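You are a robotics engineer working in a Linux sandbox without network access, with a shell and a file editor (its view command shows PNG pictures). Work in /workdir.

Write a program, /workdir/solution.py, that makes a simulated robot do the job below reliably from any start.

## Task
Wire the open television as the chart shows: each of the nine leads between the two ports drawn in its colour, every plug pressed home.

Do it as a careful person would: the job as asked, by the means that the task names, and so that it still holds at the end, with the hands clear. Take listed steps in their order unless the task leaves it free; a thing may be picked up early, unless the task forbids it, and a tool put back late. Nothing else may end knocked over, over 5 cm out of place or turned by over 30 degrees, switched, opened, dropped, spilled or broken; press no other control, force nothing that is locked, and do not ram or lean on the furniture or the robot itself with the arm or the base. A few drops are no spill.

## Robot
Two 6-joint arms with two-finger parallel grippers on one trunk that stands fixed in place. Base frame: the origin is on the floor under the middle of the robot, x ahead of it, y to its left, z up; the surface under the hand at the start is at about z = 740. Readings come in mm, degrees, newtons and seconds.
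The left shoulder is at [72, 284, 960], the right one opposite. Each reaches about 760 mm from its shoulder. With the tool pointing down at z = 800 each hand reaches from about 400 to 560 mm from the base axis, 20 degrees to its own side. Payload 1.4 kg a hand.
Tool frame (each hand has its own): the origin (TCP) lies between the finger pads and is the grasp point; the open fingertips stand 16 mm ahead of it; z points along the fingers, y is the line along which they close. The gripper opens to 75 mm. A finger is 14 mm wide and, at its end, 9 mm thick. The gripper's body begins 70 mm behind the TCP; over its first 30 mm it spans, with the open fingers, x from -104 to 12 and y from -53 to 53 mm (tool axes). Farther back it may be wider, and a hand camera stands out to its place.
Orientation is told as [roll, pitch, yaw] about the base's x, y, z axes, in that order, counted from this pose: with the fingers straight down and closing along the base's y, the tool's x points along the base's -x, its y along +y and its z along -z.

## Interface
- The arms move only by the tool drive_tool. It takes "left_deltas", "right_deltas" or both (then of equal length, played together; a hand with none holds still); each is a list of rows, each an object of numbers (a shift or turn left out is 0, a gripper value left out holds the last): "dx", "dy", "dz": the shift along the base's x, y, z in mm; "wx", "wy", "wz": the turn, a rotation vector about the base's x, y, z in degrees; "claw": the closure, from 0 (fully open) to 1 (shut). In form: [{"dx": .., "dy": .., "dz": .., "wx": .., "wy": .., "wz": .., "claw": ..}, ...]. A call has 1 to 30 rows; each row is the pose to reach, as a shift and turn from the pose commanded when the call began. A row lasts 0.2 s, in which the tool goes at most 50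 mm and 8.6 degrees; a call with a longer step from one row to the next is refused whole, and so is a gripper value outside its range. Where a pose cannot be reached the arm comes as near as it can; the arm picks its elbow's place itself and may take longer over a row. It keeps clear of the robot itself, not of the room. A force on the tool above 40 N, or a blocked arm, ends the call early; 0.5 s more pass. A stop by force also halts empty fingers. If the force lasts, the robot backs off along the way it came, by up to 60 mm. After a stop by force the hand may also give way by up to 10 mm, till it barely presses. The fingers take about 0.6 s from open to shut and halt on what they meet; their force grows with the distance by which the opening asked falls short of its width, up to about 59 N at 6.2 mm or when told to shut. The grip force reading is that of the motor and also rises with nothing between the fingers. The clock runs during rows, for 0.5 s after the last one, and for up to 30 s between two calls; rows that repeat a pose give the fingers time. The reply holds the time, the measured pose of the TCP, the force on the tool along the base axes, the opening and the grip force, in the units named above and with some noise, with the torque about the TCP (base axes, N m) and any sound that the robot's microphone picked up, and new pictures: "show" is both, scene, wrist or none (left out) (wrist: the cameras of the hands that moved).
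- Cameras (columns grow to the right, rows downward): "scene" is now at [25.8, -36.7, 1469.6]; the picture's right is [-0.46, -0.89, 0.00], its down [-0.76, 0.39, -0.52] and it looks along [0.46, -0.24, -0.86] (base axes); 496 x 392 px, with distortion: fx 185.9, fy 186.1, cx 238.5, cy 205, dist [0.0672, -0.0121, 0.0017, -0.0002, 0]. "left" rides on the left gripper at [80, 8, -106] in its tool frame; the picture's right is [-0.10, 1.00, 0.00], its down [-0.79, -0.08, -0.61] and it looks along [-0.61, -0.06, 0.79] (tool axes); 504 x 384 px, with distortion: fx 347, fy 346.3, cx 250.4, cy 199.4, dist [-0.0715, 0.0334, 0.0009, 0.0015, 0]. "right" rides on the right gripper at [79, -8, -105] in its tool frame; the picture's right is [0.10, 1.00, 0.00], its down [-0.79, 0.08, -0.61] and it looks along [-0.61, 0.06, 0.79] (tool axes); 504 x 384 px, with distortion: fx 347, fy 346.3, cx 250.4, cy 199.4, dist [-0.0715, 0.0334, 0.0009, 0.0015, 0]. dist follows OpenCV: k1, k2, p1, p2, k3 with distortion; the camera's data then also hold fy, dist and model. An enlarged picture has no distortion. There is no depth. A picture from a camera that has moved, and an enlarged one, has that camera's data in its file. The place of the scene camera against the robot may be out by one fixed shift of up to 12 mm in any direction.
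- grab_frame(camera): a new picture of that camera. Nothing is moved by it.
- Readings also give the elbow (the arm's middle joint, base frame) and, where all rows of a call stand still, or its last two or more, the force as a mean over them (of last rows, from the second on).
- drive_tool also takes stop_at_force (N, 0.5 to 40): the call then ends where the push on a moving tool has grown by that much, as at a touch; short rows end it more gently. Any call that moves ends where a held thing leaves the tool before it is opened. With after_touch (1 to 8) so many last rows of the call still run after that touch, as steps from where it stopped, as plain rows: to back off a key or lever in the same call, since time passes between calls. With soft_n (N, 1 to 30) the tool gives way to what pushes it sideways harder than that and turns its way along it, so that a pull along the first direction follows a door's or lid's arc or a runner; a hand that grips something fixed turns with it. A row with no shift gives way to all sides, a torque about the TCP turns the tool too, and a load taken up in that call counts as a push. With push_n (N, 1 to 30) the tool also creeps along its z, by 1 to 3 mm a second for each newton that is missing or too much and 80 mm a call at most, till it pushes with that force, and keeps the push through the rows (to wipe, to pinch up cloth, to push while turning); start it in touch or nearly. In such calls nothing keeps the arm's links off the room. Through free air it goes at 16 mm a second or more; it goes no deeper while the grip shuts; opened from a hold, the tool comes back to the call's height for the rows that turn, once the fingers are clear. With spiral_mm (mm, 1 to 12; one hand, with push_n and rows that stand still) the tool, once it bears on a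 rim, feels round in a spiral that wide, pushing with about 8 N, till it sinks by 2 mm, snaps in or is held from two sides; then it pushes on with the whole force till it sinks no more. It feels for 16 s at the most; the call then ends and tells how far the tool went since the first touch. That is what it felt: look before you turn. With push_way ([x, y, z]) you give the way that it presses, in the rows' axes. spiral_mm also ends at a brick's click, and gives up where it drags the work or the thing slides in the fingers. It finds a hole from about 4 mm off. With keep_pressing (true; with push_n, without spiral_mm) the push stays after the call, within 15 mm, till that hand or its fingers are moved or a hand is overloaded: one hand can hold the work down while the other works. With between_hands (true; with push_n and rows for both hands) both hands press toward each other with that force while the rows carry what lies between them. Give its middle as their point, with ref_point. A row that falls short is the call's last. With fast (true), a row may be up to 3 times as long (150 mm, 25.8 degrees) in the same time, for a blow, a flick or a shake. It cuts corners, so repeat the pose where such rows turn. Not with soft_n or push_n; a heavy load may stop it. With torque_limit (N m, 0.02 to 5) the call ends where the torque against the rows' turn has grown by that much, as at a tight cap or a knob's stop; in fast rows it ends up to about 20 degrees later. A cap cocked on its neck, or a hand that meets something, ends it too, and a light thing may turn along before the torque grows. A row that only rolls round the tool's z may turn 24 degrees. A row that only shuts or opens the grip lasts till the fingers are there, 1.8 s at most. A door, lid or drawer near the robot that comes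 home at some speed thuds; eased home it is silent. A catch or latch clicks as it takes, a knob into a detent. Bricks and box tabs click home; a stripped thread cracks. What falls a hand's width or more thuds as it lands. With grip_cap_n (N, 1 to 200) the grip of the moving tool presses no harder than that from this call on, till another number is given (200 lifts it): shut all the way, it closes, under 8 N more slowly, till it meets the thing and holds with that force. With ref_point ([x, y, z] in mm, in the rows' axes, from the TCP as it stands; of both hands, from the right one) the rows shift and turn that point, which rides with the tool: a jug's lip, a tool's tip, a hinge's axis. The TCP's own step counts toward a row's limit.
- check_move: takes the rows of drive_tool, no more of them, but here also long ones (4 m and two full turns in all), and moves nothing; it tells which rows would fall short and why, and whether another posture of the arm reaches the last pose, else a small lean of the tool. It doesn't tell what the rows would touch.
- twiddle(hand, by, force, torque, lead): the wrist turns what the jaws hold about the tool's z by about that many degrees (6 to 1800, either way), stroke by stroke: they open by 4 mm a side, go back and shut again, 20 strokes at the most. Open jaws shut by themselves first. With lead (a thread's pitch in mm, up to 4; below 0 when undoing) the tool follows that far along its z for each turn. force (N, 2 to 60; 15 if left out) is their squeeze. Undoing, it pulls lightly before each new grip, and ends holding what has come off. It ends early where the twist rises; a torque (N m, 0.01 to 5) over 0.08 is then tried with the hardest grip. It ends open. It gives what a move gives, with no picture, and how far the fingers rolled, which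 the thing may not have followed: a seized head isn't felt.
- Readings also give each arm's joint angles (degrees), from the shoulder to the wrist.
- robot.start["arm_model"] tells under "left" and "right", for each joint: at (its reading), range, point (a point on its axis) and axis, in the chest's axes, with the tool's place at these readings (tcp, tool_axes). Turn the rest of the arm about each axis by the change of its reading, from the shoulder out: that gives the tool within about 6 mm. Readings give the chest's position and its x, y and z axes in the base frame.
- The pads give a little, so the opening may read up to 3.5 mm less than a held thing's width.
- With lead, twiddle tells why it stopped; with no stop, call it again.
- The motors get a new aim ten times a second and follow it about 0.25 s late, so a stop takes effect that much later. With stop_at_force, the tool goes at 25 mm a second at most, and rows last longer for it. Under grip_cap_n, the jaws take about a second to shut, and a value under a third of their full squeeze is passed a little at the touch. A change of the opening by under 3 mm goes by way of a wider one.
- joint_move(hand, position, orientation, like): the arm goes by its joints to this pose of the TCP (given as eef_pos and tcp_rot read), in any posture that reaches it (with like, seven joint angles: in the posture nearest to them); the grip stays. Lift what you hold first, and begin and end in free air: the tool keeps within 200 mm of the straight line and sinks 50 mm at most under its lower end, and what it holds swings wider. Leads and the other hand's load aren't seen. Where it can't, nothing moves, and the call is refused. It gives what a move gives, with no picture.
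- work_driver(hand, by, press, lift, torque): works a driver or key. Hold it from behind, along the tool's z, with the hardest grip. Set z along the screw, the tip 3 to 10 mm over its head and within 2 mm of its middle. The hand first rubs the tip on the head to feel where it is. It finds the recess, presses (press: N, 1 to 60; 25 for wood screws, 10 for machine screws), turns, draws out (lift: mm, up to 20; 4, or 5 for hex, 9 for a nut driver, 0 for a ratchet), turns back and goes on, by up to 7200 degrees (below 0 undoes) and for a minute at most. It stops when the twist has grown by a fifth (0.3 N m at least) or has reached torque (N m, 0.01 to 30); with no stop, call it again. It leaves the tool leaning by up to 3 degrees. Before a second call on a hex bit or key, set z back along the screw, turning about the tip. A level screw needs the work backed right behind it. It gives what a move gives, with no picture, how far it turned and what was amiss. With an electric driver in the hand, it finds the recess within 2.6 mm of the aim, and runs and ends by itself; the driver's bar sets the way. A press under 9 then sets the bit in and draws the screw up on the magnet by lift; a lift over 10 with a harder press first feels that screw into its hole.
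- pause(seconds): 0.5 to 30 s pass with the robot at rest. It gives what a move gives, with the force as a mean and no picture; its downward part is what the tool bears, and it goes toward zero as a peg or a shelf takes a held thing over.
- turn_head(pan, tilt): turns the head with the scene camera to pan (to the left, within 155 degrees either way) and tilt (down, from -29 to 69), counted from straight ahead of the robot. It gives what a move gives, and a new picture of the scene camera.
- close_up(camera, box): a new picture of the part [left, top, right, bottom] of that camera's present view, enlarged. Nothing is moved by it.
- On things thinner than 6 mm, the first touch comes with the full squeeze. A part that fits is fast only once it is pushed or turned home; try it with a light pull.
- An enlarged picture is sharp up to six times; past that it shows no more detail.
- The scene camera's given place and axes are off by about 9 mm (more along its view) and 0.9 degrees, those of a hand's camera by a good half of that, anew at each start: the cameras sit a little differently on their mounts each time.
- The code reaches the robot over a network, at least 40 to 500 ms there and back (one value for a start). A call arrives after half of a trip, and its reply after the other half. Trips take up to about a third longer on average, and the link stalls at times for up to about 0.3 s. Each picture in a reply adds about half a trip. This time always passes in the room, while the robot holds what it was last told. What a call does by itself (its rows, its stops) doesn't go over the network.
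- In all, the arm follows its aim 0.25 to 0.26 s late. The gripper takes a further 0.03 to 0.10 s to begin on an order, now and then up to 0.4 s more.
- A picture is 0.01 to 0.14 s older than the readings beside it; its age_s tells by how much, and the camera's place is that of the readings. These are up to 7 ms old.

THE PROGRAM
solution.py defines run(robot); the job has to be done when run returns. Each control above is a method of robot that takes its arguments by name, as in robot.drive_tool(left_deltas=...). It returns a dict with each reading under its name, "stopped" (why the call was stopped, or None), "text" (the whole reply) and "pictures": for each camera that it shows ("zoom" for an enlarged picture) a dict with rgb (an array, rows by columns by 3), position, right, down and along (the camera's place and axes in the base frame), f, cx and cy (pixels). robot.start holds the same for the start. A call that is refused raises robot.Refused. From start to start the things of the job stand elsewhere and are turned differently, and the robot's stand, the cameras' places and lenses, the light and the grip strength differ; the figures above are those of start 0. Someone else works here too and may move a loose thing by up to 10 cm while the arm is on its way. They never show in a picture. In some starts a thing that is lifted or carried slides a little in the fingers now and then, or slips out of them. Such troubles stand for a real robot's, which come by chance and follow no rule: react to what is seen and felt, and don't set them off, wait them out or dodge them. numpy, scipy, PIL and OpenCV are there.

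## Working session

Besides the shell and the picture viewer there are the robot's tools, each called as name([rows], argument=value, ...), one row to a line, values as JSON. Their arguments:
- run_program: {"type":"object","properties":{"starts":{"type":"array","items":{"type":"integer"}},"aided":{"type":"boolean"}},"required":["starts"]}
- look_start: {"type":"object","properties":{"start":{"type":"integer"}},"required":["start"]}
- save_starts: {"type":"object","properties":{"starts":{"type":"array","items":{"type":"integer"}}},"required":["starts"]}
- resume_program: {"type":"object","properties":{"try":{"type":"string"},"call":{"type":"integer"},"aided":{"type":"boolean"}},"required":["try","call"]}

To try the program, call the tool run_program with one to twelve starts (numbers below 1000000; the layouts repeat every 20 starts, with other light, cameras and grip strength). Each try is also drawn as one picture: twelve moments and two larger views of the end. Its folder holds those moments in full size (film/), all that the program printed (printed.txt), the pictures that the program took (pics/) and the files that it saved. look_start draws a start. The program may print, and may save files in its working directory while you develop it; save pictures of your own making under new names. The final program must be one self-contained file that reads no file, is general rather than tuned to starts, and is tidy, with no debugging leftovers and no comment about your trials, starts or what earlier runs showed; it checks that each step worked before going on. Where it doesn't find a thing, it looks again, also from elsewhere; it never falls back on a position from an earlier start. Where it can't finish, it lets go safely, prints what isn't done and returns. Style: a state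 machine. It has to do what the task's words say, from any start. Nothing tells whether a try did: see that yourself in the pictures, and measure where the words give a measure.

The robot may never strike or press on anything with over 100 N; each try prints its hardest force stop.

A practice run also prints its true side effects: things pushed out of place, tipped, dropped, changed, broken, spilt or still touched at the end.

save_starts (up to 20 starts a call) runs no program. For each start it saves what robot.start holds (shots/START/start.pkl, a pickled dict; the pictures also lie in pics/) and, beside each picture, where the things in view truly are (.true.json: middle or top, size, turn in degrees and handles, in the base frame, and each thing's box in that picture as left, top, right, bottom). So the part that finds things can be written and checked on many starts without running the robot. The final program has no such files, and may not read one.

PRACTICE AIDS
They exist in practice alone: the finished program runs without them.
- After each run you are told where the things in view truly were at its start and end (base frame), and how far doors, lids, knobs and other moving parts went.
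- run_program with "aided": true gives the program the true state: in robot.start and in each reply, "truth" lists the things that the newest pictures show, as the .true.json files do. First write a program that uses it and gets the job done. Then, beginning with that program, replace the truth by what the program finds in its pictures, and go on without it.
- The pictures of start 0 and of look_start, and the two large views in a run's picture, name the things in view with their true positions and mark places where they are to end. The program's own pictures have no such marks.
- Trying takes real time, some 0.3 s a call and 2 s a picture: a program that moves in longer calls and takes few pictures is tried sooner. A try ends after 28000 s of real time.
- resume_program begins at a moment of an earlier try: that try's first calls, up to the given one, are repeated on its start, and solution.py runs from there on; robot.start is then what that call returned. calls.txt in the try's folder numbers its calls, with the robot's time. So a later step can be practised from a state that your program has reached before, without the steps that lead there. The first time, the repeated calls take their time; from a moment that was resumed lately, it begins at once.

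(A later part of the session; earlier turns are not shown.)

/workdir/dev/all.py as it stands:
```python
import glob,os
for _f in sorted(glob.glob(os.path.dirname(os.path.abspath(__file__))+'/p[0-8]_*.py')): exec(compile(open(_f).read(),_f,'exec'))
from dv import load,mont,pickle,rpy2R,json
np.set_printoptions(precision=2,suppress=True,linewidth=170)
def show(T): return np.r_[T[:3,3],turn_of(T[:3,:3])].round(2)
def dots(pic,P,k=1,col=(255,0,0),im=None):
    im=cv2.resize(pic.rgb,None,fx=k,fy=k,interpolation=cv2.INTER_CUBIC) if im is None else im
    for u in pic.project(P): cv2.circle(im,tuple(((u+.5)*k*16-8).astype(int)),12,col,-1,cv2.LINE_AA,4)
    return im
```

```bash
cd /workdir/dev; cat p2_tv.py p3_plug.py
```

```text
# ---------------------------------------------------------------- the television
# The set's frame: x away from its speakers' edge, y along that edge, z = 0 at the ports' tops.

BOARD_Z = -11.5
GREEN, AMBER, BLUE = (-0.45, 0.75, -0.3), (0.55, 0.15, -0.7), (-0.55, -0.15, 0.7)
BLACK, WHITE = (-0.33, -0.33, -0.33), (0.33, 0.33, 0.33)
BOARDS = [  # x from, x to, y from, y to, z, colour against the chassis
    (54.2, 184.2, -54, 116, BOARD_Z, GREEN),
    (54, 184.5, 155.8, 306, BOARD_Z, AMBER),
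    (201, 229.5, 222.6, 279, BOARD_Z, WHITE),
    (200.5, 230.5, 56, 186, BOARD_Z, GREEN),
    (201.5, 230.3, -69, -19, BOARD_Z, BLUE),
    (92, 176.4, -94, -70, BOARD_Z, AMBER),
    (-17, 9, 62, 114, BOARD_Z, GREEN),
    (-19.2, 19.2, -88.2, 16, -13.5, BLACK),
    (-19.2, 19.2, 153.8, 258, -13.5, BLACK),
    (-16.3, 16.3, 268.5, 324.5, -13.5, BLACK),
]
SOCKETS = np.array([  # x, y and the width of the plug that fits
    (0, 0, 11), (-4, 80, 11), (0, 170, 11), (0, 286, 14), (70, 6, 11), (70, 52, 11),
    (70, 98, 11), (70, 284, 14), (104, -36, 14), (124, 98, 18), (124, 174, 18), (152, -82, 14),
    (168, -6, 14), (168, 58, 18), (166, 284, 11), (215, -50, 14), (215, 128, 18), (215, 244, 11),
], float)
SLOT_DEPTH, SLOT_PLAY = 5.6, 2.4  # a slot's size along x; how much narrower than its plug's body it is


def board_edges():
    edges = Edges()
    for *outline, colour in BOARDS:
        edges.rectangle(*outline, colour, gap=7, trim=3)
    return edges.done()


def slot_edges(sockets, gap=2.5):
    edges = Edges()
    for x, y, width in sockets:
        a, b = SLOT_DEPTH / 2 + 0.25, (width - SLOT_PLAY) / 2 + 0.25
        edges.rectangle(x - a, x + a, y - b, y + b, 0, BLACK, gap, trim=0.8)
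    return edges.done()


BOARD_EDGES = board_edges()
SET_EDGES = np.vstack([BOARD_EDGES, slot_edges(SOCKETS)])


def search_set(pic, T, reach, yaws):
    """Slides and turns the set in its own plane to where the boards' colours fit best."""
    cell, low, high = 2.0, np.array([-25.0, -100.0]), np.array([237.0, 330.0])
    shape = tuple(((high - low) / cell).astype(int))
    model = np.zeros((*shape, 3), np.float32)
    for x0, x1, y0, y1, _, colour in BOARDS:
        (i0, j0), (i1, j1) = np.round((np.array([[x0, y0], [x1, y1]]) - low) / cell).astype(int)
        model[i0:i1, j0:j1] = colour

    def detail(image):
        return cv2.GaussianBlur(image, (0, 0), 1) - cv2.GaussianBlur(image, (0, 0), 5)

    model, pad = detail(model), int(reach / cell)
    i, j = np.meshgrid(np.arange(-pad, shape[0] + pad), np.arange(-pad, shape[1] + pad), indexing="ij")
    grid = np.dstack([low[0] + (i + 0.5) * cell, low[1] + (j + 0.5) * cell, np.full(i.shape, BOARD_Z)])
    pivot = np.append((low + high) / 2, 0)
    best = -np.inf, T
    for yaw in yaws:
        turned = T @ nudge(np.array([0, 0, 0, 0, 0, yaw], float), pivot)
        uv = pic.project(apply(turned, grid))
        seen = pic.shows(uv).astype(np.uint8)
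        flat = np.clip(detail(sample(pic.log, uv)), -0.2, 0.2) * cv2.erode(seen, np.ones((5, 5), np.uint8))[..., None]
        score = cv2.matchTemplate(flat, model, cv2.TM_CCORR)
        a, b = np.unravel_index(score.argmax(), score.shape)
        if score[a, b] > best[0]:
            best = score[a, b], turned @ pose([(a - pad) * cell, (b - pad) * cell, 0])
    return best[1]


def locate_set(pic, T, reach=30, yaws=(-6, -3, 0, 3, 6), spread=(20, 20, 15, 4, 4, 5)):
    """The set's pose from one picture and a guess T, with the share of its edges that fit and its uncertainty."""
    start = search_set(pic, T, reach, yaws) if reach else T
    about = pic.on_plane(pic.c * [1, 0.7], start, 0)[0]
    rough = fit_edges(pic, start, BOARD_EDGES, spread, (12, 8, 5), about)[0]
    return fit_edges(pic, rough, SET_EDGES, spread, (4, 3, 2), about, prior=start)


CHASSIS = (-27, 237, -100, 332, -15)  # x from, x to, y from, y to, top
TRAY_Z = -44.0
PARTS = np.array([  # what stands up from the boards
    (100, 136, 16, 48, 1), (163, 177, 197, 238, 3), (100, 136, 212, 243, 3), (109, 131, 273, 295, -3),
    (64, 76, 173, 212, 3), (65, 77, 231, 253, -2), (135, 161, -50, -30, -4),
] + [(x - 6.5, x + 6.5, y - w / 2 - 1, y + w / 2 + 1, 0) for x, y, w in SOCKETS])
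FLOORS = np.array([CHASSIS] + [board[:5] for board in BOARDS])


def top_of(boxes, points, margin=0.0):
    """The height of the highest box under each point."""
    x, y = np.asarray(points)[..., 0, None], np.asarray(points)[..., 1, None]
    over = (x > boxes[:, 0] - margin) & (x < boxes[:, 1] + margin) & (y > boxes[:, 2] - margin) & (y < boxes[:, 3] + margin)
    return np.where(over, boxes[:, 4], TRAY_Z).max(-1)


def mouth(socket):
    return SOCKETS[socket] * [1, 1, 0]


# ---------------------------------------------------------------- plugs
# A plug's frame: the origin at the tip of its tongue, z the way it goes in, y along its width.

TONGUE, PLUG_LENGTH, PLUG_THICKNESS = 7.5, 24.2, 9.0
COLOURS = {
    "yellow": (225, 195, 45), "blue": (45, 75, 175), "brown": (100, 55, 40),
    "green": (35, 135, 55), "white": (200, 200, 198), "pink": (215, 95, 150),
    "purple": (115, 50, 170), "red": (190, 35, 35), "orange": (220, 105, 30),
}


def chroma(log):
    return log - np.mean(log, axis=-1, keepdims=True)


def hue_of(colour):
    """The direction in log colour in which a lead stands out."""
    return np.array(WHITE) if colour == "white" else unit(chroma(np.log(np.array(COLOURS[colour]) + 12.0)))


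def slab(x, y, z, bevel=0.0):
    """The corners of a level rectangle about the z axis, with its corners cut off."""
    return np.vstack([lattice([-x, x], [bevel - y, y - bevel], [z]), lattice([bevel - x, x - bevel], [-y, y], [z])])


def plug_parts(width):
    """The corners of a plug's body, collar and tongue."""
    x, y = PLUG_THICKNESS / 2, width / 2
    body = np.vstack([slab(x - 0.8, y - 0.8, -7.5), slab(x, y, -8.3, 0.8), slab(x, y, -23.4, 0.8), slab(x - 0.8, y - 0.8, -24.2)])
    collar = np.vstack([slab(x + 0.35, y + 0.35, -21.8, 0.3), slab(x + 0.35, y + 0.35, -23.6, 0.3)])
    tongue = np.vstack([slab(2.32, y - 1.28, -7.5), slab(2.32, y - 1.28, -1.35), slab(1.47, y - 2.13, 0)])
    return body, collar, tongue


def plug_edges(pic, T, colour, width, gap=1.0):
    """The outline of a plug as the picture's camera sees it at the pose T."""
    eye = apply(inv(T), pic.eye)
    parts = plug_parts(width)
    pixels = [pic.project(apply(T, part)).astype(np.float32) for part in parts]
    rings = [cv2.convexHull(uv, returnPoints=False)[:, 0] for uv in pixels]
    from_behind = eye[2] < -TONGUE
    covers = ([1] if from_behind else [1, 2], [0], [0] if from_behind else [])
    hue, rows = hue_of(colour), []
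    for k, (part, ring) in enumerate(zip(parts, rings)):
        for a, b in zip(part[ring], part[np.roll(ring, -1)]):
            count = int(norm(b - a) / gap - 0.2)
            out = unit(np.cross(b - a, a - eye))
            out = out * np.sign(out @ (a - part.mean(0)))
            for point in a + np.outer(np.arange(count) + 0.5, b - a) / max(count, 1):
                uv = pic.project(apply(T, point))
                within = [cv2.pointPolygonTest(pixels[j][rings[j]], tuple(uv), False) > 0 for j in range(3)]
                if any(within[j] for j in covers[k]) or (point[2] < -21 and abs(point[1]) < 2.5):
                    continue
                step = hue if k < 2 else -hue * within[0]
                if colour == "white" and (k == 2 or within[2]):
                    step = np.zeros(3)
                rows.append(np.r_[point, unit(b - a), out, step])
    return np.array(rows)


def fit_plug(pic, guesses, shifts, colour, width, spread):
    """Tries each pose at each shift and refines the best ones. Gives the pose, how well it fits (0 to 1) and its doubt."""
    scale = pic.f[0] / norm(guesses[0][:3, 3] - pic.eye)
    ranked = []
    for T in guesses:
        edges = plug_edges(pic, T, colour, width, 1.5)
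        edges = edges[pic.shows(pic.project(apply(T, edges[:, :3]))) | (edges[:, 2] > -TONGUE)]
        score = score_shifts(pic, T, edges, shifts, max(0.8 * scale, 1.2))
        ranked.append((score.max(), pose(shifts[score.argmax()]) @ T))
    ranked.sort(key=lambda item: -item[0])
    best = None
    for _, start in ranked[:3]:
        T = start
        for reach in (1.2, 0.7, 0.35):
            edges = plug_edges(pic, T, colour, width)
            T, share, doubt = fit_edges(pic, T, edges, spread, [max(round(reach * scale), 2)] * 2, (0, 0, -12), start, 0.04)
        if best is None or share > best[1]:
            best = T, share, doubt
    return best


# ---------------------------------------------------------------- a plug between the fingers
# The pads leave it three freedoms: where its pivot lies between them (two), and its angle about their common axis.

PIVOT = 17.5  # from a plug's tip to where it is gripped


def held_pose(pivot, angle):
    """A plug's pose in the tool frame. At an angle of 0 it points along the fingers; above 0, toward the camera's side."""
    return pose(pivot, ry(angle)) @ pose([0, 0, PIVOT])


def pivot_of(held):
    return apply(held, [0, 0, -PIVOT])


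def angle_of(held):
    return np.degrees(np.arctan2(held[0, 2], held[2, 2]))


def held_clues(pic, tool, pivot, across, levels, colour, width):
    """How much each level across the camera's view looks like a held plug's tip, its body's front edge, and its back."""
    ys = span(width / 2 - 2.2, 0.25)
    uv = pic.project(apply(tool, pivot + levels[:, None, None] * across + ys[:, None] * [0, 1, 0]))
    patch = cv2.blur(sample(pic.log, uv), (3, 1))

    def beside(image, near, far):
        sums = np.cumsum(np.pad(image, [(far + 1, far)] + [(0, 0)] * (image.ndim - 1), "edge"), 0)
        count, size = len(image), far - near + 1
        return (sums[size:count + size] - sums[:count]) / size, (sums[-count:] - sums[-count - size:-size]) / size

    back, front = beside(patch, 1, 4)
    step = norm(back - front)
    edge = step / (step + 0.25)
    tint = chroma(patch)
    plain = np.clip(2 - norm(tint) / 0.17, -1, 1) * np.clip((patch.mean(-1) - 3.4) / 0.4, 0.3, 1)
    body = plain if colour == "white" else np.clip(np.minimum(tint @ hue_of(colour) / 0.12 - 1.5, (unit(tint) @ hue_of(colour) - 0.8) / 0.1), -1, 1)
    (plain_back, plain_front), (body_back, body_front) = beside(plain, 1, 12), beside(body, 1, 12)
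    tip = edge + (plain_back - plain_front) / 4 + np.minimum(plain_back, 0) / 2
    shoulder = edge + (body_back - body_front) / 4 + (np.minimum(body_back, 0) + np.minimum(plain_front, 0)) / 2
    rear = edge + (body_front - body_back) / 4 + np.minimum(body_front, 0) / 2
    return np.array([tip.mean(1), shoulder.mean(1), rear[:, abs(ys) > min(2.5, width / 2 - 3.2)].mean(1)])


def measure_held(views, held, angles, slide, colour, width):
    """A held plug's pose from views (a picture and the tool's pose each), and how clear it is (0 to 1).

    The pivot's distance from the camera doesn't show, and stays as it is in the guess.
    """
    pivot = pivot_of(held)
    eye = apply(inv(views[0][1]), views[0][0].eye) * [1, 0, 1]
    ray, distance = unit(pivot - eye), norm(pivot - eye)
    across = np.array([ray[2], 0, -ray[0]])
    levels = span(26, 0.1)
    clues = np.mean([held_clues(pic, tool, pivot, across, levels, colour, width) for pic, tool in views], 0)
    body, collar, tongue = plug_parts(width)
    shifts, best = span(3 * slide, 0.05), (-np.inf, held, 0)
    for angle in angles:
        rays = [apply(held_pose(pivot, angle), part) - eye for part in (tongue, np.vstack([body, collar]))]
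        tip, solid = [distance * (r @ across) / (r @ ray) for r in rays]
        score = sum(np.interp(level + shifts, levels, clue) for level, clue in zip((tip.max(), solid.max(), solid.min()), clues)) / 3
        likely = score - 0.03 * (shifts / slide) ** 2
        if likely.max() > best[0]:
            best = likely.max(), held_pose(pivot + shifts[likely.argmax()] * across, angle), score[likely.argmax()]
    return best[1:]
```

```bash
cd /workdir/dev; cat p4_hand.py p5_arm.py
```

```text
# ---------------------------------------------------------------- the hand and the arm's reach

DOWN = np.diag([-1.0, 1.0, -1.0])  # the tool's axes with the fingers straight down
SIDES = {"left": 1, "right": -1}
OPENING = 75.0
FINGERTIP = 16.0
FINGER = np.array([  # the corners of a finger as it shows, in the tool frame, y counted from its inner face
    (6.75, 0, 13.2), (6.75, 2.25, 13.2), (7.2, 6.7, -13.7), (7.9, 21.4, -50.6), (-7.3, 0, 13.2), (-44.3, 0, -38.1),
    (-7.3, 2.25, 13.2), (6.4, 23, -60), (6.4, 0, -60), (-60, 0, -60), (-60, 10, -60), (7.2, 0, -13.7),
])
PALM = lattice([-104, 14], [-62, 62], [-100, -60])
HAND_BALLS = np.array([(0, 0, 8, 8), (81, 8, -117, 24), (-3, 48, -42, 20), (-3, -48, -42, 20), (-71, 0, -54, 62)], float)
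PLATE_MIDDLE, PLATE_HALF = np.array([50, 0, 830]), np.array([110, 432, 20])
JOINT_LOW = np.array([-148, -88, 13.8, -88, 2, -118.0])
JOINT_HIGH = np.array([173, 118, 175, 88, 178, 118.0])


def finger(side, opening):
    return (FINGER + [0, opening / 2, 0]) * [1, side, 1]


def finger_edges(opening):
    edges = Edges()
    for side in (-1, 1):
        tip, outer, knee, shoulder, back, rear = finger(side, opening)[:6]
        edges.line(outer, knee, (0, side, 0), BLACK, 3, 1.5)
        edges.line(knee, knee + 0.75 * (shoulder - knee), (0, side, 0), BLACK, 4, 3)
        edges.line(tip, outer, (1, 0, 1), BLACK, 0.55)
        edges.line(back, back + 0.6 * (rear - back), (0, -side, 0), BLACK, 5, 2)
    return edges.done()


def find_mount(pic, tool, opening):
    """The hand camera's pose in the tool frame, from where the open fingers show in its picture."""
    edges = finger_edges(opening)
    shifts = lattice(span(16, 1), span(10, 1), span(17, 1))
    best = shifts[score_shifts(pic, tool, edges, shifts @ tool[:3, :3].T, 1.5).argmax()]
    T, share, _ = fit_edges(pic, tool @ pose(best), edges, (4, 4, 4, 0.4, 0.4, 0.4), (3, 2, 2))
    return inv(T) @ pic.T, share


def joints_for(hand, T):
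    """The six joint angles that give the tool this pose in the base frame, or None."""
    s, R = SIDES[hand], T[:3, :3]
    wrist = T[:3, 3] - 166.3 * R[:, 2] - 44 * R[:, 0] - [60, 300 * s, 960]
    yaw = heading(wrist)
    z = rz(-yaw) @ R[:, 2]
    pitch, lean = np.degrees(np.arctan2(-z[0], -z[2])), np.degrees(np.arcsin(np.clip(z[1], -1, 1)))
    roll = heading((rx(-lean) @ ry(-pitch) @ rz(-yaw) @ R @ DOWN)[:, 0])
    joint = rz(-yaw) @ wrist + ry(pitch) @ [0, 0, 74] - [20, 0, 0]
    upper, fore = 264, np.hypot(245, 60)
    cosine = (joint @ joint - upper ** 2 - fore ** 2) / (2 * upper * fore)
    if abs(cosine) > 1:
        return None
    bend = np.arccos(cosine)
    shoulder = np.degrees(np.arctan2(joint[0], joint[2]) - np.arctan2(fore * np.sin(bend), upper + fore * cosine))
    elbow = np.degrees(bend + np.arctan2(60, 245))
    return np.array([-s * yaw, shoulder, elbow, pitch - shoulder - elbow + 180, 90 + s * lean, s * roll])


def joint_margin(hand, T):
    """How many degrees the joint nearest to its end has left at this pose."""
    q = joints_for(hand, T)
    return -90.0 if q is None else float(np.minimum(q - JOINT_LOW, JOINT_HIGH - q).min())


def pose_at(hand, q):
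    """The tool's pose in the base frame at these joint angles."""
    s = SIDES[hand]
    yaw, pitch = rz(-s * q[0]), ry(q[1] + q[2] + q[3] - 180)
    R = yaw @ pitch @ rx(s * (q[4] - 90)) @ rz(s * q[5]) @ DOWN
    wrist = [20, 0, 0] + ry(q[1]) @ ([0, 0, 264] + ry(q[2]) @ [-60, 0, 245]) - pitch @ [0, 0, 74]
    return pose(yaw @ wrist + [60, 300 * s, 960] + 166.3 * R[:, 2] + 44 * R[:, 0], R)


def clearance(hand, T):
    """How far the hand keeps from the robot's own base plate and from the foot of its arm."""
    centres = apply(T, HAND_BALLS[:, :3] * [1, SIDES[hand], 1])
    plate = norm(np.maximum(abs(centres - PLATE_MIDDLE) - PLATE_HALF, 0))
    foot = np.hypot(np.maximum(norm(abs(centres[:, :2] - [60, 0]) - [0, 300]) - 58, 0), np.maximum(centres[:, 2] - 1000, 0))
    return float((np.minimum(plate, foot) - HAND_BALLS[:, 3]).min())


# ---------------------------------------------------------------- moving and looking

DEAD_BAND = np.array([0.25, -0.45, 0.45, -0.35, 0.32, 0.32])  # how far friction holds each joint off its aim
SHAKE = np.array([2.6, -2.3, 2.0, -1.7, 1.4, -1.1, 0.8, -0.5, 0.2, 0])


class Rig:
    """The robot, its latest readings, and the pose of its base in the set's frame."""

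    def __init__(self, robot):
        self.robot, self.reply, self.base = robot, robot.start, np.eye(4)
        self.arms = {name: Arm(self, name) for name in SIDES}

    def call(self, control, **arguments):
        reply = getattr(self.robot, control)(**arguments)
        if "clock" in reply:
            self.reply = reply
        return reply

    def picture(self, camera, box=None):
        """A new picture, enlarged if a box is given, with its camera as the robot reads it."""
        if box is None:
            return Picture(self.call("grab_frame", camera=camera)["pictures"][camera])
        return Picture(self.call("close_up", camera=camera, box=[int(round(v)) for v in box])["pictures"]["zoom"])


def box_round(pic, points, most=6.0):
    """The part of a picture, in its proportions, that holds these points."""
    uv = pic.project(points)
    low, high = uv.min(0), uv.max(0)
    half = pic.size / 2 * np.clip(((high - low) / pic.size).max(), 1 / most, 1)
    centre = np.clip((low + high) / 2, half, pic.size - half)
    return np.r_[centre - half, centre + half]


class Arm:
    """One arm. Its poses are in the set's frame: the readings, corrected by what its camera saw last."""

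    def __init__(self, rig, name):
        self.rig, self.name = rig, name
        self.shift, self.tilt = np.zeros(3), np.eye(3)
        self.aim = self.read()
        self.camera = Picture(rig.reply["pictures"][name])
        self.told_mount = inv(self.read()) @ self.camera.T
        self.mount, self.mount_share = find_mount(self.camera, self.read(), self.get("grip_width"))

    def get(self, reading):
        return np.array(self.rig.reply[f"{self.name}_{reading}"], float)

    def read(self):
        return pose(self.get("eef_pos"), Rotation.from_euler("xyz", self.get("tcp_rot"), degrees=True).as_matrix() @ DOWN)

    def corrected(self, read):
        return self.rig.base @ pose(read[:3, 3] + self.shift, self.tilt @ read[:3, :3])

    def as_read(self, T):
        T = inv(self.rig.base) @ T
        return pose(T[:3, 3] - self.shift, self.tilt.T @ T[:3, :3])

    def tool(self):
        return self.corrected(self.read())

    def look(self, points=None):
        """A picture of the hand's camera, enlarged round the points if any are given, with the hand masked."""
        self.camera.T = self.tool() @ self.mount
        pic = self.rig.picture(self.name, None if points is None else box_round(self.camera, points))
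        tool = self.corrected(pic.T @ inv(self.told_mount))
        pic.T = tool @ self.mount
        for side in (-1, 1):
            pic.hide(apply(tool, finger(side, self.get("grip_width"))), int(pic.f[0] / 170))
        pic.hide(apply(tool, PALM))
        return pic

    def correct(self, motion):
        """Takes it that the tool's true pose is this motion of the one believed so far."""
        true, read = inv(self.rig.base) @ motion @ self.tool(), self.read()
        self.shift, self.tilt = true[:3, 3] - read[:3, 3], true[:3, :3] @ read[:3, :3].T

    def sight_set(self, held=None, near=False):
        """Corrects the readings by a picture of the set; `near` if they were so corrected close by. Tells whether it fitted."""
        pic = self.look()
        if held is not None:
            pic.hide(apply(self.tool() @ held, plug_parts(18)[0]), 2)
        for reach in (0, 20, 70) if near else (20, 70):
            T, share, doubt = locate_set(pic, np.eye(4), reach)
            log("sight", reach, show(inv(self.tool()) @ inv(T) @ self.tool()), round(share, 2), doubt)
            if share > 0.6:
                self.correct(inv(T))
                return True
        return False

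    def joints(self, T):
        return joints_for(self.name, self.as_read(T))

    def room(self, T):
        """How well the arm reaches a pose: below zero it is too near a joint's end or the robot's own body."""
        T = self.as_read(T)
        return min(joint_margin(self.name, T) - 4, (clearance(self.name, T) - 10) / 2)

    def eased(self, T):
        """The pose, leant away from the arm's foot or toward it as little as it takes to be within reach."""
        out = unit((T[:3, 3] - apply(self.rig.base, [60, 300 * SIDES[self.name], 0])) * [1, 1, 0])
        leant = [pose(T[:3, 3], turn(a * np.cross(out, UP)) @ T[:3, :3]) for a in sorted(range(-30, 61, 5), key=abs)]
        return max(leant, key=lambda T: min(self.room(T), 3))

    def follow(self, track, opening=None, **options):
        """Commands one row for each pose, given as the arm reads it. Gives the text of the replies."""
        text = ""
        for first in range(0, len(track), 30):
            batch = track[first:first + 30]
            steps = [np.r_[T[:3, 3] - self.aim[:3, 3], turn_of(T[:3, :3] @ self.aim[:3, :3].T)] for T in batch]
            rows = [dict(zip(("dx", "dy", "dz", "wx", "wy", "wz"), map(float, step))) for step in steps]
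            if opening is not None:
                rows[0]["claw"] = 1 - opening / OPENING
            reply = self.rig.call("drive_tool", **{f"{self.name}_deltas": rows}, **options)
            self.aim, text = batch[-1], text + reply["text"]
            log("  drive", self, len(rows), options, reply)
            if reply["stopped"] or "out of reach" in reply["text"]:
                self.aim = self.read()
                break
        return text

    def track(self, goals, pace):
        """The way through the poses with all joints turning evenly, in steps of so many mm at most."""
        track, last = [], self.aim
        for goal in map(self.as_read, goals):
            a, b = joints_for(self.name, last), joints_for(self.name, goal)

            def between(k):
                if a is None or b is None:
                    spin = turn_of(goal[:3, :3] @ last[:3, :3].T)
                    return pose((1 - k) * last[:3, 3] + k * goal[:3, 3], turn(k * spin) @ last[:3, :3])
                return pose_at(self.name, (1 - k) * a + k * b)

            steps = [inv(between(k)) @ between(k + 0.1) for k in np.arange(10) / 10]
            count = int(10 * max(max(norm(T[:3, 3]) / pace, norm(turn_of(T[:3, :3])) / 7.5) for T in steps)) + 1
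            track += [between(k / count) for k in range(1, count + 1)]
            last = goal
        return track

    def move(self, *goals, pace=40.0, **options):
        return self.follow(self.track(goals, pace), **options)

    def shaken(self, read, strength):
        q = joints_for(self.name, read)
        return read if q is None else pose_at(self.name, q + strength * DEAD_BAND)

    def settle(self, goal, tolerance=1.0, tries=3, pace=20.0, **options):
        """Goes to a pose in free air and works the joints' friction off by a dying shake. Gives the miss."""
        for _ in range(tries):
            track = self.track([goal], pace)
            self.follow(track + [self.shaken(track[-1], s) for s in SHAKE], **options)
            miss = self.read()[:3, 3] - self.aim[:3, 3]
            self.aim = pose(miss * (1 if norm(miss) > 2.5 else 0.5)) @ self.aim
            spin = turn_of(self.read()[:3, :3] @ self.aim[:3, :3].T)
            self.aim[:3, :3] = turn(spin * (1 if norm(spin) > 1 else 0.5)) @ self.aim[:3, :3]
            if norm(miss) < tolerance:
                break
        return norm(miss)

    def shove(self, shift, spin=(0, 0, 0), about=(0, 0, 0)):
        """Moves the commanded pose on, turning about a point of the tool. What the hand presses with stays."""
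        aim = self.corrected(self.aim)
        return self.move(nudge(np.r_[shift, spin], apply(aim, about)) @ aim, pace=3)

    def grip(self, opening, force=None):
        self.follow([self.aim], opening, **({} if force is None else {"grip_cap_n": force}))
        return self.get("grip_width")
```

```bash
cd /workdir/dev; cat p6_work.py ecommon.py etools.py e22.py
```

```text
# ---------------------------------------------------------------- handling a plug

PAD = np.array([0.0, 0.0, 12.0])  # where between the fingers a plug is held
TIP_CORNERS = lattice([-7.3, 7.3], [0], [FINGERTIP])
LEANS = np.arange(-40, 31, 5)  # above 0 the fingers point toward the speakers' edge


def grasp_pose(plug, lean, facing, floor):
    """The tool's pose for taking a plug by its sides, with the tongue toward the camera's side (facing 1) or away (-1)."""
    R = rz(heading(-facing * plug[:3, 2])) @ ry(lean) @ DOWN
    T = pose(apply(plug, [0, 0, -PIVOT]) - R @ PAD, R)
    return pose([0, 0, max(floor - apply(T, TIP_CORNERS)[:, 2].min(), 0)]) @ T


def upright(held, tip):
    """The tool's pose that holds the plug straight down with its tip at a point."""
    return pose(tip, DOWN) @ inv(held)


def leans_at(arm, socket):
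    """The leans with which an arm can work at a socket."""
    def fits(lean):
        return all(arm.room(pose(mouth(socket) + p, ry(lean) @ DOWN) @ pose(-PAD)) > 1 for p in ([-10, 0, 7], [10, 0, 7], [0, 0, 40]))
    return np.array([lean for lean in LEANS if fits(lean)])


def wall_gap(tilt, height):
    """How far from a socket's middle a plug's pivot is, at this height, when the tilted plug touches the socket's wall."""
    along = np.linspace(0, 20, 81)
    half = np.interp(along, [0, 1.35, 7.5, 8.3], [1.47, 2.32, 2.32, 4.5])
    s, c = np.sin(np.radians(tilt)), np.cos(np.radians(tilt))
    ahead, level = half * c + (PIVOT - along) * s, height + half * s - (PIVOT - along) * c
    return 6.5 + ahead[level <= max(level.min(), -0.7)].max()


def turn_at_wall(arm, held, socket, leans, angle):
    """Turns a lightly held plug between the fingers to an angle, by pressing its tongue against a socket's wall.

    The arm gives way much, so each step is watched. Gives the plug's pose in the hand as the steps suggest it.
    """
    pivot, side = pivot_of(held), np.sign(angle_of(held) - angle)
    lean = np.clip(side * 35 - angle_of(held), leans.min(), leans.max())
    last_lean = np.clip(side * 18 - angle, leans.min(), leans.max())
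    if side * (last_lean - lean) < 0:
        lean = last_lean
    tilt, end = side * (angle_of(held) + lean), max(side * (angle + last_lean), -10)

    def height(tilt):
        return min(PIVOT * np.cos(np.radians(tilt)) - 7, 8.5)

    def before(gap, up):
        spot = [side * (wall_gap(tilt, height(tilt)) + gap), 0, height(tilt) + up]
        return pose(mouth(socket) + spot, ry(lean) @ DOWN) @ pose(-pivot)

    arm.move(before(6, 25), before(6, 14))
    arm.sight_set(held)
    arm.settle(before(6, 11), 3, 1)
    arm.move(before(6, 1), before(-2, 0), pace=5)
    for _ in range(14):
        if not arm.sight_set(held, near=True):
            break
        x, y, z = apply(arm.tool(), pivot) - mouth(socket)
        tilts = np.arange(tilt, -30, -1)
        tilt = tilts[np.argmax([wall_gap(t, z) <= side * x for t in tilts[:-1]] + [True])]
        left = side * x - wall_gap(end, z)
        trace(arm, f"x {x:.1f} y {y:.1f} z {z:.1f} lean {lean:.0f} tilt {side * tilt:.0f} left {left:.1f}")
        spin = np.clip(last_lean - lean, -16, 16) if tilt < 30 else 0
        if left < 0.9 and abs(last_lean - lean) < 1:
            break
        ahead = np.clip(0.8 * left, -2, 0 if spin else 4)
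        arm.shove([-side * ahead, -0.5 * y, 0.6 * (height(min(tilt, 35)) - z)], [0, spin, 0], pivot)
        lean += spin
    here = arm.tool()
    arm.move(pose([side * 7, 0, 1]) @ here, pose([side * 7, 0, 20]) @ here, pace=7)
    return held_pose(pivot, side * tilt - np.degrees(np.arctan2(-here[0, 2], -here[2, 2])))


def view_held(arm, held):
    """An enlarged picture of the held plug, with the tool's pose."""
    pic = arm.look(apply(arm.tool() @ pose(pivot_of(held), ry(-35)), lattice([-17, 22], [-14, 14], [0])))
    return pic, pic.T @ inv(arm.mount)


def sight_slot(arm, held, socket):
    """Corrects the readings by an enlarged picture of the slot under the held plug. Tells whether it was seen."""
    pic = arm.look(mouth(socket) + lattice([-12, 12], [-13, 13], [0]))
    for part in plug_parts(SOCKETS[socket, 2]):
        pic.hide(apply(arm.tool() @ held, part), 5)
    ray = unit(mouth(socket) - pic.eye)
    frame = pose(mouth(socket), np.column_stack([unit(np.cross([0, 1, 0], ray)), unit(np.cross(ray, np.cross([0, 1, 0], ray))), ray]))
    edges = slot_edges(SOCKETS[[socket]], 0.5)
    edges = np.c_[apply(inv(frame), edges[:, :3]), edges[:, 3:6] @ frame[:3, :3], edges[:, 6:9] @ frame[:3, :3], edges[:, 9:]]
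    shifts = lattice(span(5, 0.25), span(5, 0.25), [0]) @ frame[:3, :3].T
    start = pose(shifts[score_shifts(pic, frame, edges, shifts, 6, 1.0).argmax()]) @ frame
    T, share, _ = fit_edges(pic, start, edges, (3, 3, 0, 0, 0, 0), (8, 5, 4), floor=0.1)
    log("   slot", (frame[:3, 3] - T[:3, 3]).round(2), round(share, 2))
    if share > 0.5:
        arm.correct(frame @ inv(T))
    return share > 0.5


def tip_of(arm, held):
    return apply(arm.tool() @ held, [0, 0, 0])


def wiggle(arm, poses, strength=1.4):
    """Goes slowly through the poses, shaking the joints so that their friction doesn't lead the tool astray."""
    track = [arm.as_read(T) for T in poses]
    return arm.follow([arm.shaken(T, strength * (-1) ** k) for k, T in enumerate(track)] + track[-1:])

import pickle
def setup(robot):
    rig=Rig(robot);L,R=rig.arms['left'],rig.arms['right']
    L.move(pose([300,250,1000],DOWN),pose([100,580,1000],DOWN))
    rig.call('turn_head',pan=-5,tilt=62)
    pic=rig.picture('scene')
    T,share,d=locate_set(pic,pose([270,-20,788]),reach=120,yaws=span(12,3),spread=(20,20,10,1,1,5))
    log('set',show(T),share);rig.base=inv(T)
    return rig,L,R
_call=Rig.call
def call(self,control,**k):
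    self.calls=getattr(self,'calls',0)+1
    self.last=_call(self,control,**k);return self.last
Rig.call=call
def trs(rig,col): return [(t['centre'],t['yaw'],t['tilt']) for t in rig.last.get('truth',[]) if t['name']==col+' plug']
def held_truth(arm,col):
    ts=trs(arm.rig,col);p=arm.read()[:3,3]
    return min(ts,key=lambda t:norm(t[0]-p)) if ts else None
def true_plug(rig,things,col,i=0):
    t=sorted([t for t in things if t['name']==col+' plug'],key=lambda t:t['centre'][0])[i];a=rz(t['yaw'])@[0,-1 if i==0 else 1,0]
    return rig.base@pose(np.array(t['centre'])+12*a,rz(heading(-a))@ry(-90))
DATA=[]
def zoomhand(arm,col,w,tag='',H=None):
    pic=arm.look(apply(arm.tool(),lattice([-20,16],[-16,16],[0,38])))
    t=held_truth(arm,col)
    DATA.append(dict(n=arm.rig.calls,tag=tag,col=col,w=w,H=H,mount=arm.mount,tool=arm.tool(),base=arm.rig.base,truth=t,opening=float(arm.get('grip_width')),rgb=pic.rgb,f=pic.f,c=pic.c))
    pickle.dump(DATA,open('data.pkl','wb'));log('   zoom',arm.rig.calls,tag,t)
    return t
def pick(arm,P,col,w,lean=25,force=2,u=5,side=0,flip=False):
    def grasp(P):
        a=unit(P[:3,2]*[1,1,0]);R=rz(heading(a if flip else -a))@ry(-lean if flip else lean)@DOWN
        return pose(apply(P,[0,side,-15.5])-u*a-[0,0,4.5],R)@pose([-7.3 if flip else 7.3,0,-FINGERTIP])
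    arm.move(pose([0,0,110])@grasp(P),pose([0,0,50])@grasp(P),opening=w+8)
    for h,reach in ((50,30),(18,6)):
        pic=arm.look(apply(P,lattice([0],[-reach-12,reach+12],[-24-reach,reach])))
        G=[pose(P[:3,3],rz(a)@P[:3,:3]) for a in (-6,0,6)]
        P,sh,d=fit_plug(pic,G,lattice(span(reach,1.5),span(reach,1.5),[-8,0,8] if h>20 else [0]),col,w,(10,10,10,3,3,3))
        log('plug',P[:3,3],heading(P[:3,2]),round(sh,2))
        arm.settle(pose([0,0,18 if h>20 else 10])@grasp(P),2)
    arm.move(pose([0,0,-5])@grasp(P),pace=5)
    for k in range(3):
        assert arm.grip(0,force)>5
        if arm.get('grip_force')<4: break
        arm.grip(w+5)
    T=arm.tool();low=apply(T,lattice([-7.3,7.3],[0],[16]))[:,2].min()
    a=unit(P[:3,2]*[1,1,0]);c=apply(P,[0,0,-12]);log('floor by touch',low,'by sight',c[2]-4.5);c[2]=low+4.5
    H=inv(T)@pose(c+12*a,rz(heading(-a))@ry(-90))
    al=np.degrees(np.arctan2(H[0,2],H[2,2]));H=pose(H[:3,3]*[1,0,1],ry(al));log('H',show(H))
    zoomhand(arm,col,w,'picked',H)
    arm.move(pose([0,0,40])@T)
    return H
def alpha(H): return np.degrees(np.arctan2(H[0,2],H[2,2]))
RP=16.5
def turned(H,a):
    c=apply(H,[0,0,-RP]);return pose(c,ry(a))@pose([0,0,RP])
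def pivot(arm,H,col,w,S,lean,end=0,force=2,ztip=-6.5,zoom=False):
    Rm=ry(lean)@DOWN;c=apply(H,[0,0,-RP]);th=alpha(H)+lean;s=np.sign(th-end)
    def centre(t):
        t=np.radians(s*t);return S+[s*(6.5+2.5*np.cos(t)+(RP-1)*np.sin(t)),0,ztip+RP*np.cos(t)]
    def at(p): return pose(p-Rm@c,Rm)
    arm.move(at(centre(th)+[4*s,0,35]));arm.sight_set(H)
    arm.settle(at(centre(th)+[4*s,0,0]),1.2)
    ts=np.linspace(th,end,30);arc=np.array([centre(t) for t in ts]);lead=6
    now=th
    for k in range(12):
        nxt=end if abs(now-end)<14 else now-14*s
        arm.move(at(centre(nxt)-[lead*s,0,0]),pace=2.5)
        p=apply(arm.tool(),c);new=ts[np.argmin(abs(arc[:,0]-p[0]))]
        t=zoomhand(arm,col,w,'pivot') if zoom else held_truth(arm,col)
        log('     piv',round(nxt),'lead',round(lead,1),'geom',round(new),p-centre(new),'true',t and t[2])
        if abs(new-end)<5: break
        lead+=np.clip(0.7*s*(p[0]-centre(nxt)[0]),0,4) if abs(now-new)<9 else 0
        now=new
    T=arm.tool();arm.move(pose([4*s,0,2])@T,pose([4*s,0,16])@T,pace=8);arm.grip(0,200)
    return turned(H,new-lean)
def insert(arm,H,S,gap=3):
    G=pose(S,DOWN)@inv(H);assert arm.room(G)>0
    arm.move(pose([0,0,12])@G);arm.sight_set(H)
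    arm.settle(pose([0,0,gap])@G,0.8,4)
    tr=[arm.shaken(arm.as_read(pose([0,0,gap-0.7*(k+1)])@G),1.4*(-1)**k) for k in range(28)]
    t=arm.follow(tr+[arm.as_read(pose([0,0,gap-19.6])@G)])
    log('  tip',apply(arm.tool()@H,[0,0,0])-S,'snap' in t)
    return G,t
TRAYS={0:(388,-165),2:(391,-218),3:(382,-165),4:(350,-215),5:(407,-176),7:(346,-215),9:(338,-165),11:(401,-225),12:(393,-123),13:(340,-167),14:(336,-171),17:(334,-169),18:(347,-130),19:(338,-115)}
ORDER='yellow blue brown green white pink purple red orange'.split()
def layout(things):
    t=[t for t in things if t['name']=='yellow lead'][0]
    return min(TRAYS,key=lambda k:norm(np.array(TRAYS[k])-t['centre'][:2])),t
def tray_plug(rig,things,col,far):
    t=[t for t in things if t['name']=='yellow plug'][0];y=layout(things)[1];R=rz(t['yaw']+90)
    c=np.array(y['centre'])+R@[113*(1 if far else -1),-35*ORDER.index(col),2];a=R@[1 if far else -1,0,0]
    return rig.base@pose(c+12*a,rz(heading(-a))@ry(-90))
def alpha_true(arm,col,expect):
    t=held_truth(arm,col)
    if t is None: return expect,None
    z=(inv(arm.rig.base)@arm.tool())[:3,2];lean=np.degrees(np.arctan2(-arm.tool()[0,2],-arm.tool()[2,2]))
    return min([t[2]-lean,-t[2]-lean],key=lambda a:abs(a-expect)),t
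def keep(arm,pic,tool,col,w,H,tag,al,t):
    DATA.append(dict(n=arm.rig.calls,tag=tag,col=col,w=w,H=H,mount=arm.mount,tool=tool,base=arm.rig.base,truth=t,alpha=al,opening=float(arm.get('grip_width')),rgb=pic.rgb,f=pic.f,c=pic.c))
    pickle.dump(DATA,open('data.pkl','wb'))
def check(arm,H,col,w,tag,expect):
    pic,tool=view_held(arm,H);al,t=alpha_true(arm,col,expect);keep(arm,pic,tool,col,w,H,tag,al,t)
    E,sc=measure_held([(pic,tool)],H,np.arange(-20,90,.5),2,col,w)
    log('   held',arm.rig.calls,tag,'true %.0f est %.0f'%(al,angle_of(E)),round(sc,2),t)
    return al,(pic,tool)
def grab(arm,P,col,w,lean,facing,side=0,fit=True,caps=(1.5,)):
    floor=top_of(FLOORS,P[:3,3])
    G=lambda P:grasp_pose(P@pose([0,side,0]),lean,facing,P[2,3]-4.5 if floor<-40 else floor)
    log('grab room',arm.room(G(P)))
    arm.move(pose([0,0,120])@G(P),pose([0,0,50])@G(P),opening=w+8)
    for h,reach in ((50,30),(18,6)):
        pic=arm.look(apply(P,lattice([0],[-reach-12,reach+12],[-24-reach,reach])))
        if fit:
            Gs=[pose(P[:3,3],rz(a)@P[:3,:3]) for a in (-6,0,6)]
            P,sh,d=fit_plug(pic,Gs,lattice(span(reach,1.5),span(reach,1.5),[-8,0,8] if h>20 else [0]),col,w,(10,10,10,3,3,3))
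            log('plug',P[:3,3],heading(P[:3,2]),round(sh,2))
        else:
            DATA.append(dict(n=arm.rig.calls,tag='lying',col=col,w=w,P=P,T=pic.T,rgb=pic.rgb,f=pic.f,c=pic.c,mask=pic.mask));arm.sight_set()
        arm.settle(pose([0,0,18 if h>20 else 10])@G(P),2,2)
    flat=abs(P[2,2])<0.2
    arm.move(pose([0,0,-5 if flat else -1])@G(P),pace=5)
    for cap in caps:
        arm.grip(w+8);t=arm.rig.reply['clock']
        for k in range(4):
            light=float(arm.grip(0,cap))
            if light<w+0.6: break
        log('GRIP',cap,k,round(arm.rig.reply['clock']-t,1),light,arm.get('grip_force'))
    assert light>5
    H=inv(arm.tool())@P;al=angle_of(H)
    if flat:
        T=arm.tool();low=apply(T,TIP_CORNERS)[:,2].min();c=apply(P,[0,0,-PIVOT]);log('floor by touch',low,'by sight',c[2]-4.5);c[2]=low+4.5
        H=held_pose(apply(inv(T),c)*[1,0,1],al)
    else: H=held_pose(pivot_of(H)*[1,0,1],al)
    log('H',pivot_of(H),al)
    check(arm,H,col,w,'picked',al)
    return H,light
def tr(arm,col,txt):
    t=held_truth(arm,col);P('     T',txt,'true',t and ([int(v) for v in t[0]],t[2]),'F',arm.get('force'),'g',arm.get('grip_force'))
def touch_down(arm,goal,beyond=12):
    """Lowers the hand to a pose, or on by so many mm, till something bears it; then eases off."""
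    top=arm.corrected(arm.aim)[2,3]-goal[2,3]
    for depth in range(3,beyond+1,3):
        wiggle(arm,[pose([0,0,z])@goal for z in np.linspace(top,-depth,int((top+depth)/2.5)+2)[1:]],1.0)
        top,borne=-depth,arm.read()[2,3]-arm.aim[2,3]
        log('   borne',depth,borne)
        if borne>2.2:
            wiggle(arm,[pose([0,0,borne-depth])@goal]*3,1.0);return True
    return False
def grab2(arm,P,col,w,lean,facing,side=0):
    G=lambda P:grasp_pose(P@pose([0,side,0]),lean,facing,P[2,3]-4.5)
    arm.move(pose([0,0,120])@G(P),pose([0,0,50])@G(P),opening=60)
    for h,reach in ((50,30),(18,6)):
        pic=arm.look(apply(P,lattice([0],[-reach-12,reach+12],[-24-reach,reach])))
        Gs=[pose(P[:3,3],rz(a)@P[:3,:3]) for a in (-6,0,6)]
        P,sh,d=fit_plug(pic,Gs,lattice(span(reach,1.5),span(reach,1.5),[-8,0,8] if h>20 else [0]),col,w,(10,10,10,3,3,3))
        P=pose(P[:3,3],rz(heading(-P[:3,2]))@ry(-90))
        log('plug',P[:3,3],heading(P[:3,2]),round(sh,2))
        arm.settle(pose([0,0,18 if h>20 else 10])@G(P),2,2,opening=w+9)
    touch_down(arm,G(P));T=arm.tool()
    for k in range(4):
        light=float(arm.grip(0,1.5))
        if arm.get('grip_force')<9 or k==3: break
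        arm.grip(w+8)
    log('GRIP',k,light,arm.get('grip_force'))
    if light<5: return None
    al=angle_of(inv(T)@P);low=apply(T,TIP_CORNERS)[:,2].min();c=apply(P,[0,0,-PIVOT]);log('floor by touch',low,'by sight',c[2]-4.5);c[2]=low+4.5
    H=held_pose(apply(inv(T),c)*[1,0,1],al);log('H',pivot_of(H),al)
    check(arm,H,col,w,'picked',al)
    return H
def lay2(arm,H,tip,sock,facing,last):
    S=mouth(sock);u=unit((tip-S)*[1,1,0]);lean=-facing*10
    def at(p,yaw,lean=lean): return pose(p,rz(yaw)@ry(lean)@DOWN)@pose(-pivot_of(H))
    T=arm.tool();back=unit(-(T@H)[:3,2]*[1,1,0]);yaw=wrap(heading(facing*u));p=apply(T,pivot_of(H));y0=wrap(heading(facing*back))
    goals=[pose([0,0,25])@T,at(p+back*30+[0,0,110],y0),at((p+back*80)*[1,1,0]+[0,0,195],y0),at(tip*[1,1,0]-75*u+[0,0,195],yaw)]
    goals=[arm.eased(G) for G in goals];log('lay room',[round(arm.room(G)) for G in goals]);arm.move(*goals,pace=25)
    D=norm((tip-S)[:2])
    goals=[at(tip+[0,0,h]-u*r,yaw) for r,h in ((80,180),(115,160),(min(D+10,150),125),(D+5,85))]+[at(S+[0,0,40],0,last)]
    goals=[arm.eased(G) for G in goals];log('lay room',[round(arm.room(G)) for G in goals]);arm.move(*goals,pace=15)
def snap_pic(arm,col,w,H,tag):
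    pic=arm.look(apply(arm.tool()@pose(pivot_of(H),ry(-35)),lattice([-20,24],[-16,16],[0])));keep(arm,pic,arm.tool(),col,w,H,tag,(held_truth(arm,col) or [0,0,0])[2],None)
def in_slot(arm,H,col,w,sock,lean):
    S=mouth(sock);side=np.sign(angle_of(H)+lean);pivot=pivot_of(H)
    at=lambda tip:pose(S+tip,ry(lean)@DOWN)@pose(-H[:3,3])
    arm.move(at([0,0,22]));arm.sight_set(H)
    arm.settle(at([0,0,8]),1.5,2);arm.sight_set(H,near=True)
    arm.settle(at([0,0,3]),1,2);arm.sight_set(H,near=True)
    tr(arm,col,f'hover {tip_of(arm,H)-S} tilt {angle_of(H)+lean:.0f}');snap_pic(arm,col,w,H,'hover')
    way=[[side*1.0,0,z] for z in (2,1,0,-1,-2,-3)]+[[side*x,y,-4.5] for x,y in ((0.5,1.5),(0,3),(-.5,1.5),(-1,0),(-1.5,-1.5),(-2,-3),(-2.5,-1.5),(-3,0),(-4,0),(-5,0),(-6,0),(-7,0))]
    t=wiggle(arm,[at(p) for p in way])
    for k in range(10):
        arm.sight_set(H,near=True);p=apply(arm.tool(),pivot)-S;lead=apply(arm.corrected(arm.aim),pivot)-S-p
        tr(arm,col,f'pivot {p} lead {lead}')
        if k in (0,3): snap_pic(arm,col,w,H,'push')
        if side*p[0]<1 or p[2]<6: break
        aim=arm.corrected(arm.aim);step=np.array([-side*min(5,side*p[0]+1),-0.3*lead[1],np.clip(-5-lead[2],-1.5,1.5)])
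        t+=wiggle(arm,[pose(step*k/4)@aim for k in range(1,5)])
    aim=arm.corrected(arm.aim);goal=pose([-p[0]-lead[0],-lead[1],0])
    t+=wiggle(arm,[pose(goal[:3,3]*k/8)@aim for k in range(1,9)]+[goal@aim]*4)
    arm.sight_set(H,near=True);p=apply(arm.tool(),pivot)-S
    tr(arm,col,f'relaxed {p} snap {"snap" in t}');snap_pic(arm,col,w,H,'relax')
    if norm(p[:2])>5 or 'snap' in t: return 'snap' in t
    arm.grip(0,200);aim=arm.corrected(arm.aim)
    for k in range(3):
        t=wiggle(arm,[pose([0,0,-7*k-7*j/5])@aim for j in range(1,6)],2)
        tr(arm,col,f'press {k} {apply(arm.tool(),pivot)-S} snap {"snap" in t}')
        if 'snap' in t: break
    return 'snap' in t
def let_go(arm,w):
    T=arm.tool();wiggle(arm,[pose([0,0,-1])@T]*4);arm.grip(w+14,200);T=arm.tool();arm.move(T@pose([0,0,-25]),arm.eased(pose([0,0,90])@T@pose([0,0,-25])),pace=20)
def run(robot):
    rig=Rig(robot);L,R=rig.arms['left'],rig.arms['right'];things=robot.start['truth']
    L.move(pose([300,250,1000],DOWN),pose([100,580,1000],DOWN))
    rig.call('turn_head',pan=-5,tilt=62);pic=rig.picture('scene')
    T,share,d=locate_set(pic,pose([270,-20,788]),reach=120,yaws=span(12,3),spread=(20,20,4,1,1,5));log('set',show(T),share);rig.base=inv(T)
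    k=layout(things)[0];n=sorted(TRAYS).index(k);D=(130,150,170)[n%3]
    for col,sock,facing,phi in (('blue',13,1,85),('yellow',(5,4)[n%2],1,-20),('green',(0,1)[n%2],1,(35,25)[n%2]),('brown',8,-1,215)):
        w=SOCKETS[sock,2];R.move(R.eased(pose([80,-40,130],DOWN)));R.sight_set()
        H=grab2(R,tray_plug(rig,things,col,facing<0),col,w,32 if facing>0 else -40,facing,side=-2*(col=='yellow')*facing)
        if H is None: log('MISSED');continue
        Ls=leans_at(R,sock);lean=max(Ls.min(),-35) if facing>0 else Ls.max()
        tip=mouth(sock)+rz(phi)@[D,0,0];tip[2]=top_of(FLOORS,tip)
        lay2(R,H,tip,sock,facing,lean);R.sight_set(H)
        al,v=check(R,H,col,w,'carried',angle_of(H));log('JOB',col,sock,'lean',lean,'alpha',round(angle_of(H)),round(al))
        H=held_pose(pivot_of(H),al)
        ok=in_slot(R,H,col,w,sock,lean);let_go(R,w)
        R.move(R.eased(pose(tip*[1,1,0]+[-20,0,120],DOWN)),opening=70);R.sight_set()
        pic=R.look(tip+lattice([-50,50],[-50,50],[0]));keep(R,pic,R.tool(),col,w,H,'free',0,None)
        log('RESULT',col,ok,'D',D,'phi',phi,'meant',tip,[(apply(rig.base,c).round(),y,t) for c,y,t in trs(rig,col)])
    R.move(pose([60,-350,200],DOWN));rig.picture('scene',(130,160,290,286))
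```

```bash
cd /workdir; ls runs | tail -30; ls runs/031*/ runs/031*/pics runs/031*/film; cat dev/v.sh dev/zv.py dev/ov.py dev/lg.sh
```

```text
027_start0
028_start0
028_start11
028_start12
028_start13
028_start14
028_start17
028_start2
028_start3
028_start4
028_start5
028_start7
028_start9
029_start0
029_start11
029_start12
029_start13
029_start2
029_start3
029_start4
029_start5
029_start7
029_start9
030_start0
030_start11
030_start12
030_start2
030_start3
030_start9
031_start2
runs/031_start2/:
calls.txt
film
film.png
pics
printed.txt
solution.py

runs/031_start2/film:
00_0s.png
01_6s.png
02_6s.png
03_11s.png
04_17s.png
05_23s.png
06_23s.png
07_30s.png
08_31s.png
09_31s.png
10_31s.png
11_32s.png

runs/031_start2/pics:
022_scene.json
022_scene.png
023_scene.json
023_scene.png
024_zoom.json
024_zoom.png
025_right.json
025_right.png
#!/bin/bash
# v.sh run cols scale pics...
cd /workdir; d=$(ls -d runs/$1*); cols=$2; sc=$3; shift 3
python - $d $cols $sc "$@" <<'P'
import sys,glob
from PIL import Image,ImageDraw
d,cols,sc=sys.argv[1],int(sys.argv[2]),float(sys.argv[3]);al=sorted(glob.glob(d+'/pics/*.png'));fs=[]
for a in sys.argv[4:]:
    if a.startswith('t'): fs+=al[-int(a[1:]):]
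    elif '-' in a: lo,hi=map(int,a.split('-'));fs+=[f for f in al if lo<=int(f.split('/')[-1].split('_')[0])<=hi]
    else: fs+=[f for f in al if int(f.split('/')[-1].split('_')[0])==int(a)]
w,h=int(504*sc),int(384*sc);W=Image.new('RGB',(w*cols,h*((len(fs)+cols-1)//cols)))
for i,f in enumerate(fs):
    im=Image.open(f).convert('RGB').resize((w,h),Image.LANCZOS);ImageDraw.Draw(im).text((3,3),f.split('/')[-1][:-4],fill='red');W.paste(im,(w*(i%cols),h*(i//cols)))
W.save('dev/a.png')
P
from all import *
import sys,glob
ims=[];cols=int(sys.argv[2])
for a in sys.argv[3:]:
    s,r=(a.split(':')+['0-9999'])[:2];lo,hi=map(int,r.split('-'))
    for d in pickle.load(open(f'../runs/{sys.argv[1]}_start{s}/data.pkl','rb')):
        if lo<=d['n']<=hi:
            im=cv2.resize(d['rgb'][:,90:414],None,fx=.55,fy=.55,interpolation=cv2.INTER_AREA);cv2.putText(im,f"{s}:{d['n']} {d['tag'][:4]} {d.get('alpha',0):.0f}",(2,205),0,0.45,(255,0,0),1,cv2.LINE_AA);ims.append(im)
mont(ims,cols)
from all import *
import sys
def mk(d):
    T=d['tool']@d['mount']
    return Picture(dict(rgb=d['rgb'],position=T[:3,3],right=T[:3,0],down=T[:3,1],along=T[:3,2],f=d['f'][0],cx=d['c'][0],cy=d['c'][1]))
def wire(p,P,im,col,k=1):
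    u=((p.project(P)+.5)*k*16-8).astype(np.int32);cv2.polylines(im,[u],True,col,1,cv2.LINE_AA,4)
def rect(x,y,a,b,z): return np.array([[x-a,y-b,z],[x+a,y-b,z],[x+a,y+b,z],[x-a,y+b,z]])
def overlay(d,H=None):
    p=mk(d);im=d['rgb'].copy();H=d['H'] if H is None else H
    for x,y,w in SOCKETS:
        if norm(d['tool'][:2,3]-[x,y])<45:
            wire(p,rect(x,y,2.8,(w-2.4)/2,0),im,(255,0,0));wire(p,rect(x,y,6.5,w/2+1,0),im,(255,0,0));wire(p,rect(x,y,6.5,w/2+1,-11.5),im,(255,0,255))
    T=d['tool']@H
    return dots(p,apply(T,plug_edges(p,T,d['col'],d['w'])[:,:3]),col=(0,255,255),im=im)
if __name__=='__main__':
    ims=[]
    for a in sys.argv[3:]:
        s,r=a.split(':');ns=[int(v) for v in r.split(',')]
        for d in pickle.load(open(f'../runs/{sys.argv[1]}_start{s}/data.pkl','rb')):
            if d['n'] in ns:
                im=overlay(d)[:,60:444].copy();cv2.putText(im,f"{s}:{d['n']} {d['tag']} {d.get('alpha',0):.0f}",(2,378),0,0.6,(255,0,0),1,cv2.LINE_AA);ims.append(im)
    mont(ims,int(sys.argv[2]))
#!/bin/bash
# lg.sh run pattern maxchars starts...
r=$1;p=$2;m=$3;shift 3
for s in "$@"; do echo "== $s"; grep -E "$p" /workdir/runs/${r}_start$s/log.txt | sed 's/array//g;s/np.float64//g;s/np.True_/T/g' | sed -E 's/([0-9]\.[0-9]{2})[0-9]+/\1/g' | cut -c1-130 | tr -s ' ' | tr '\n' ';' | cut -c1-$m; echo; done
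```

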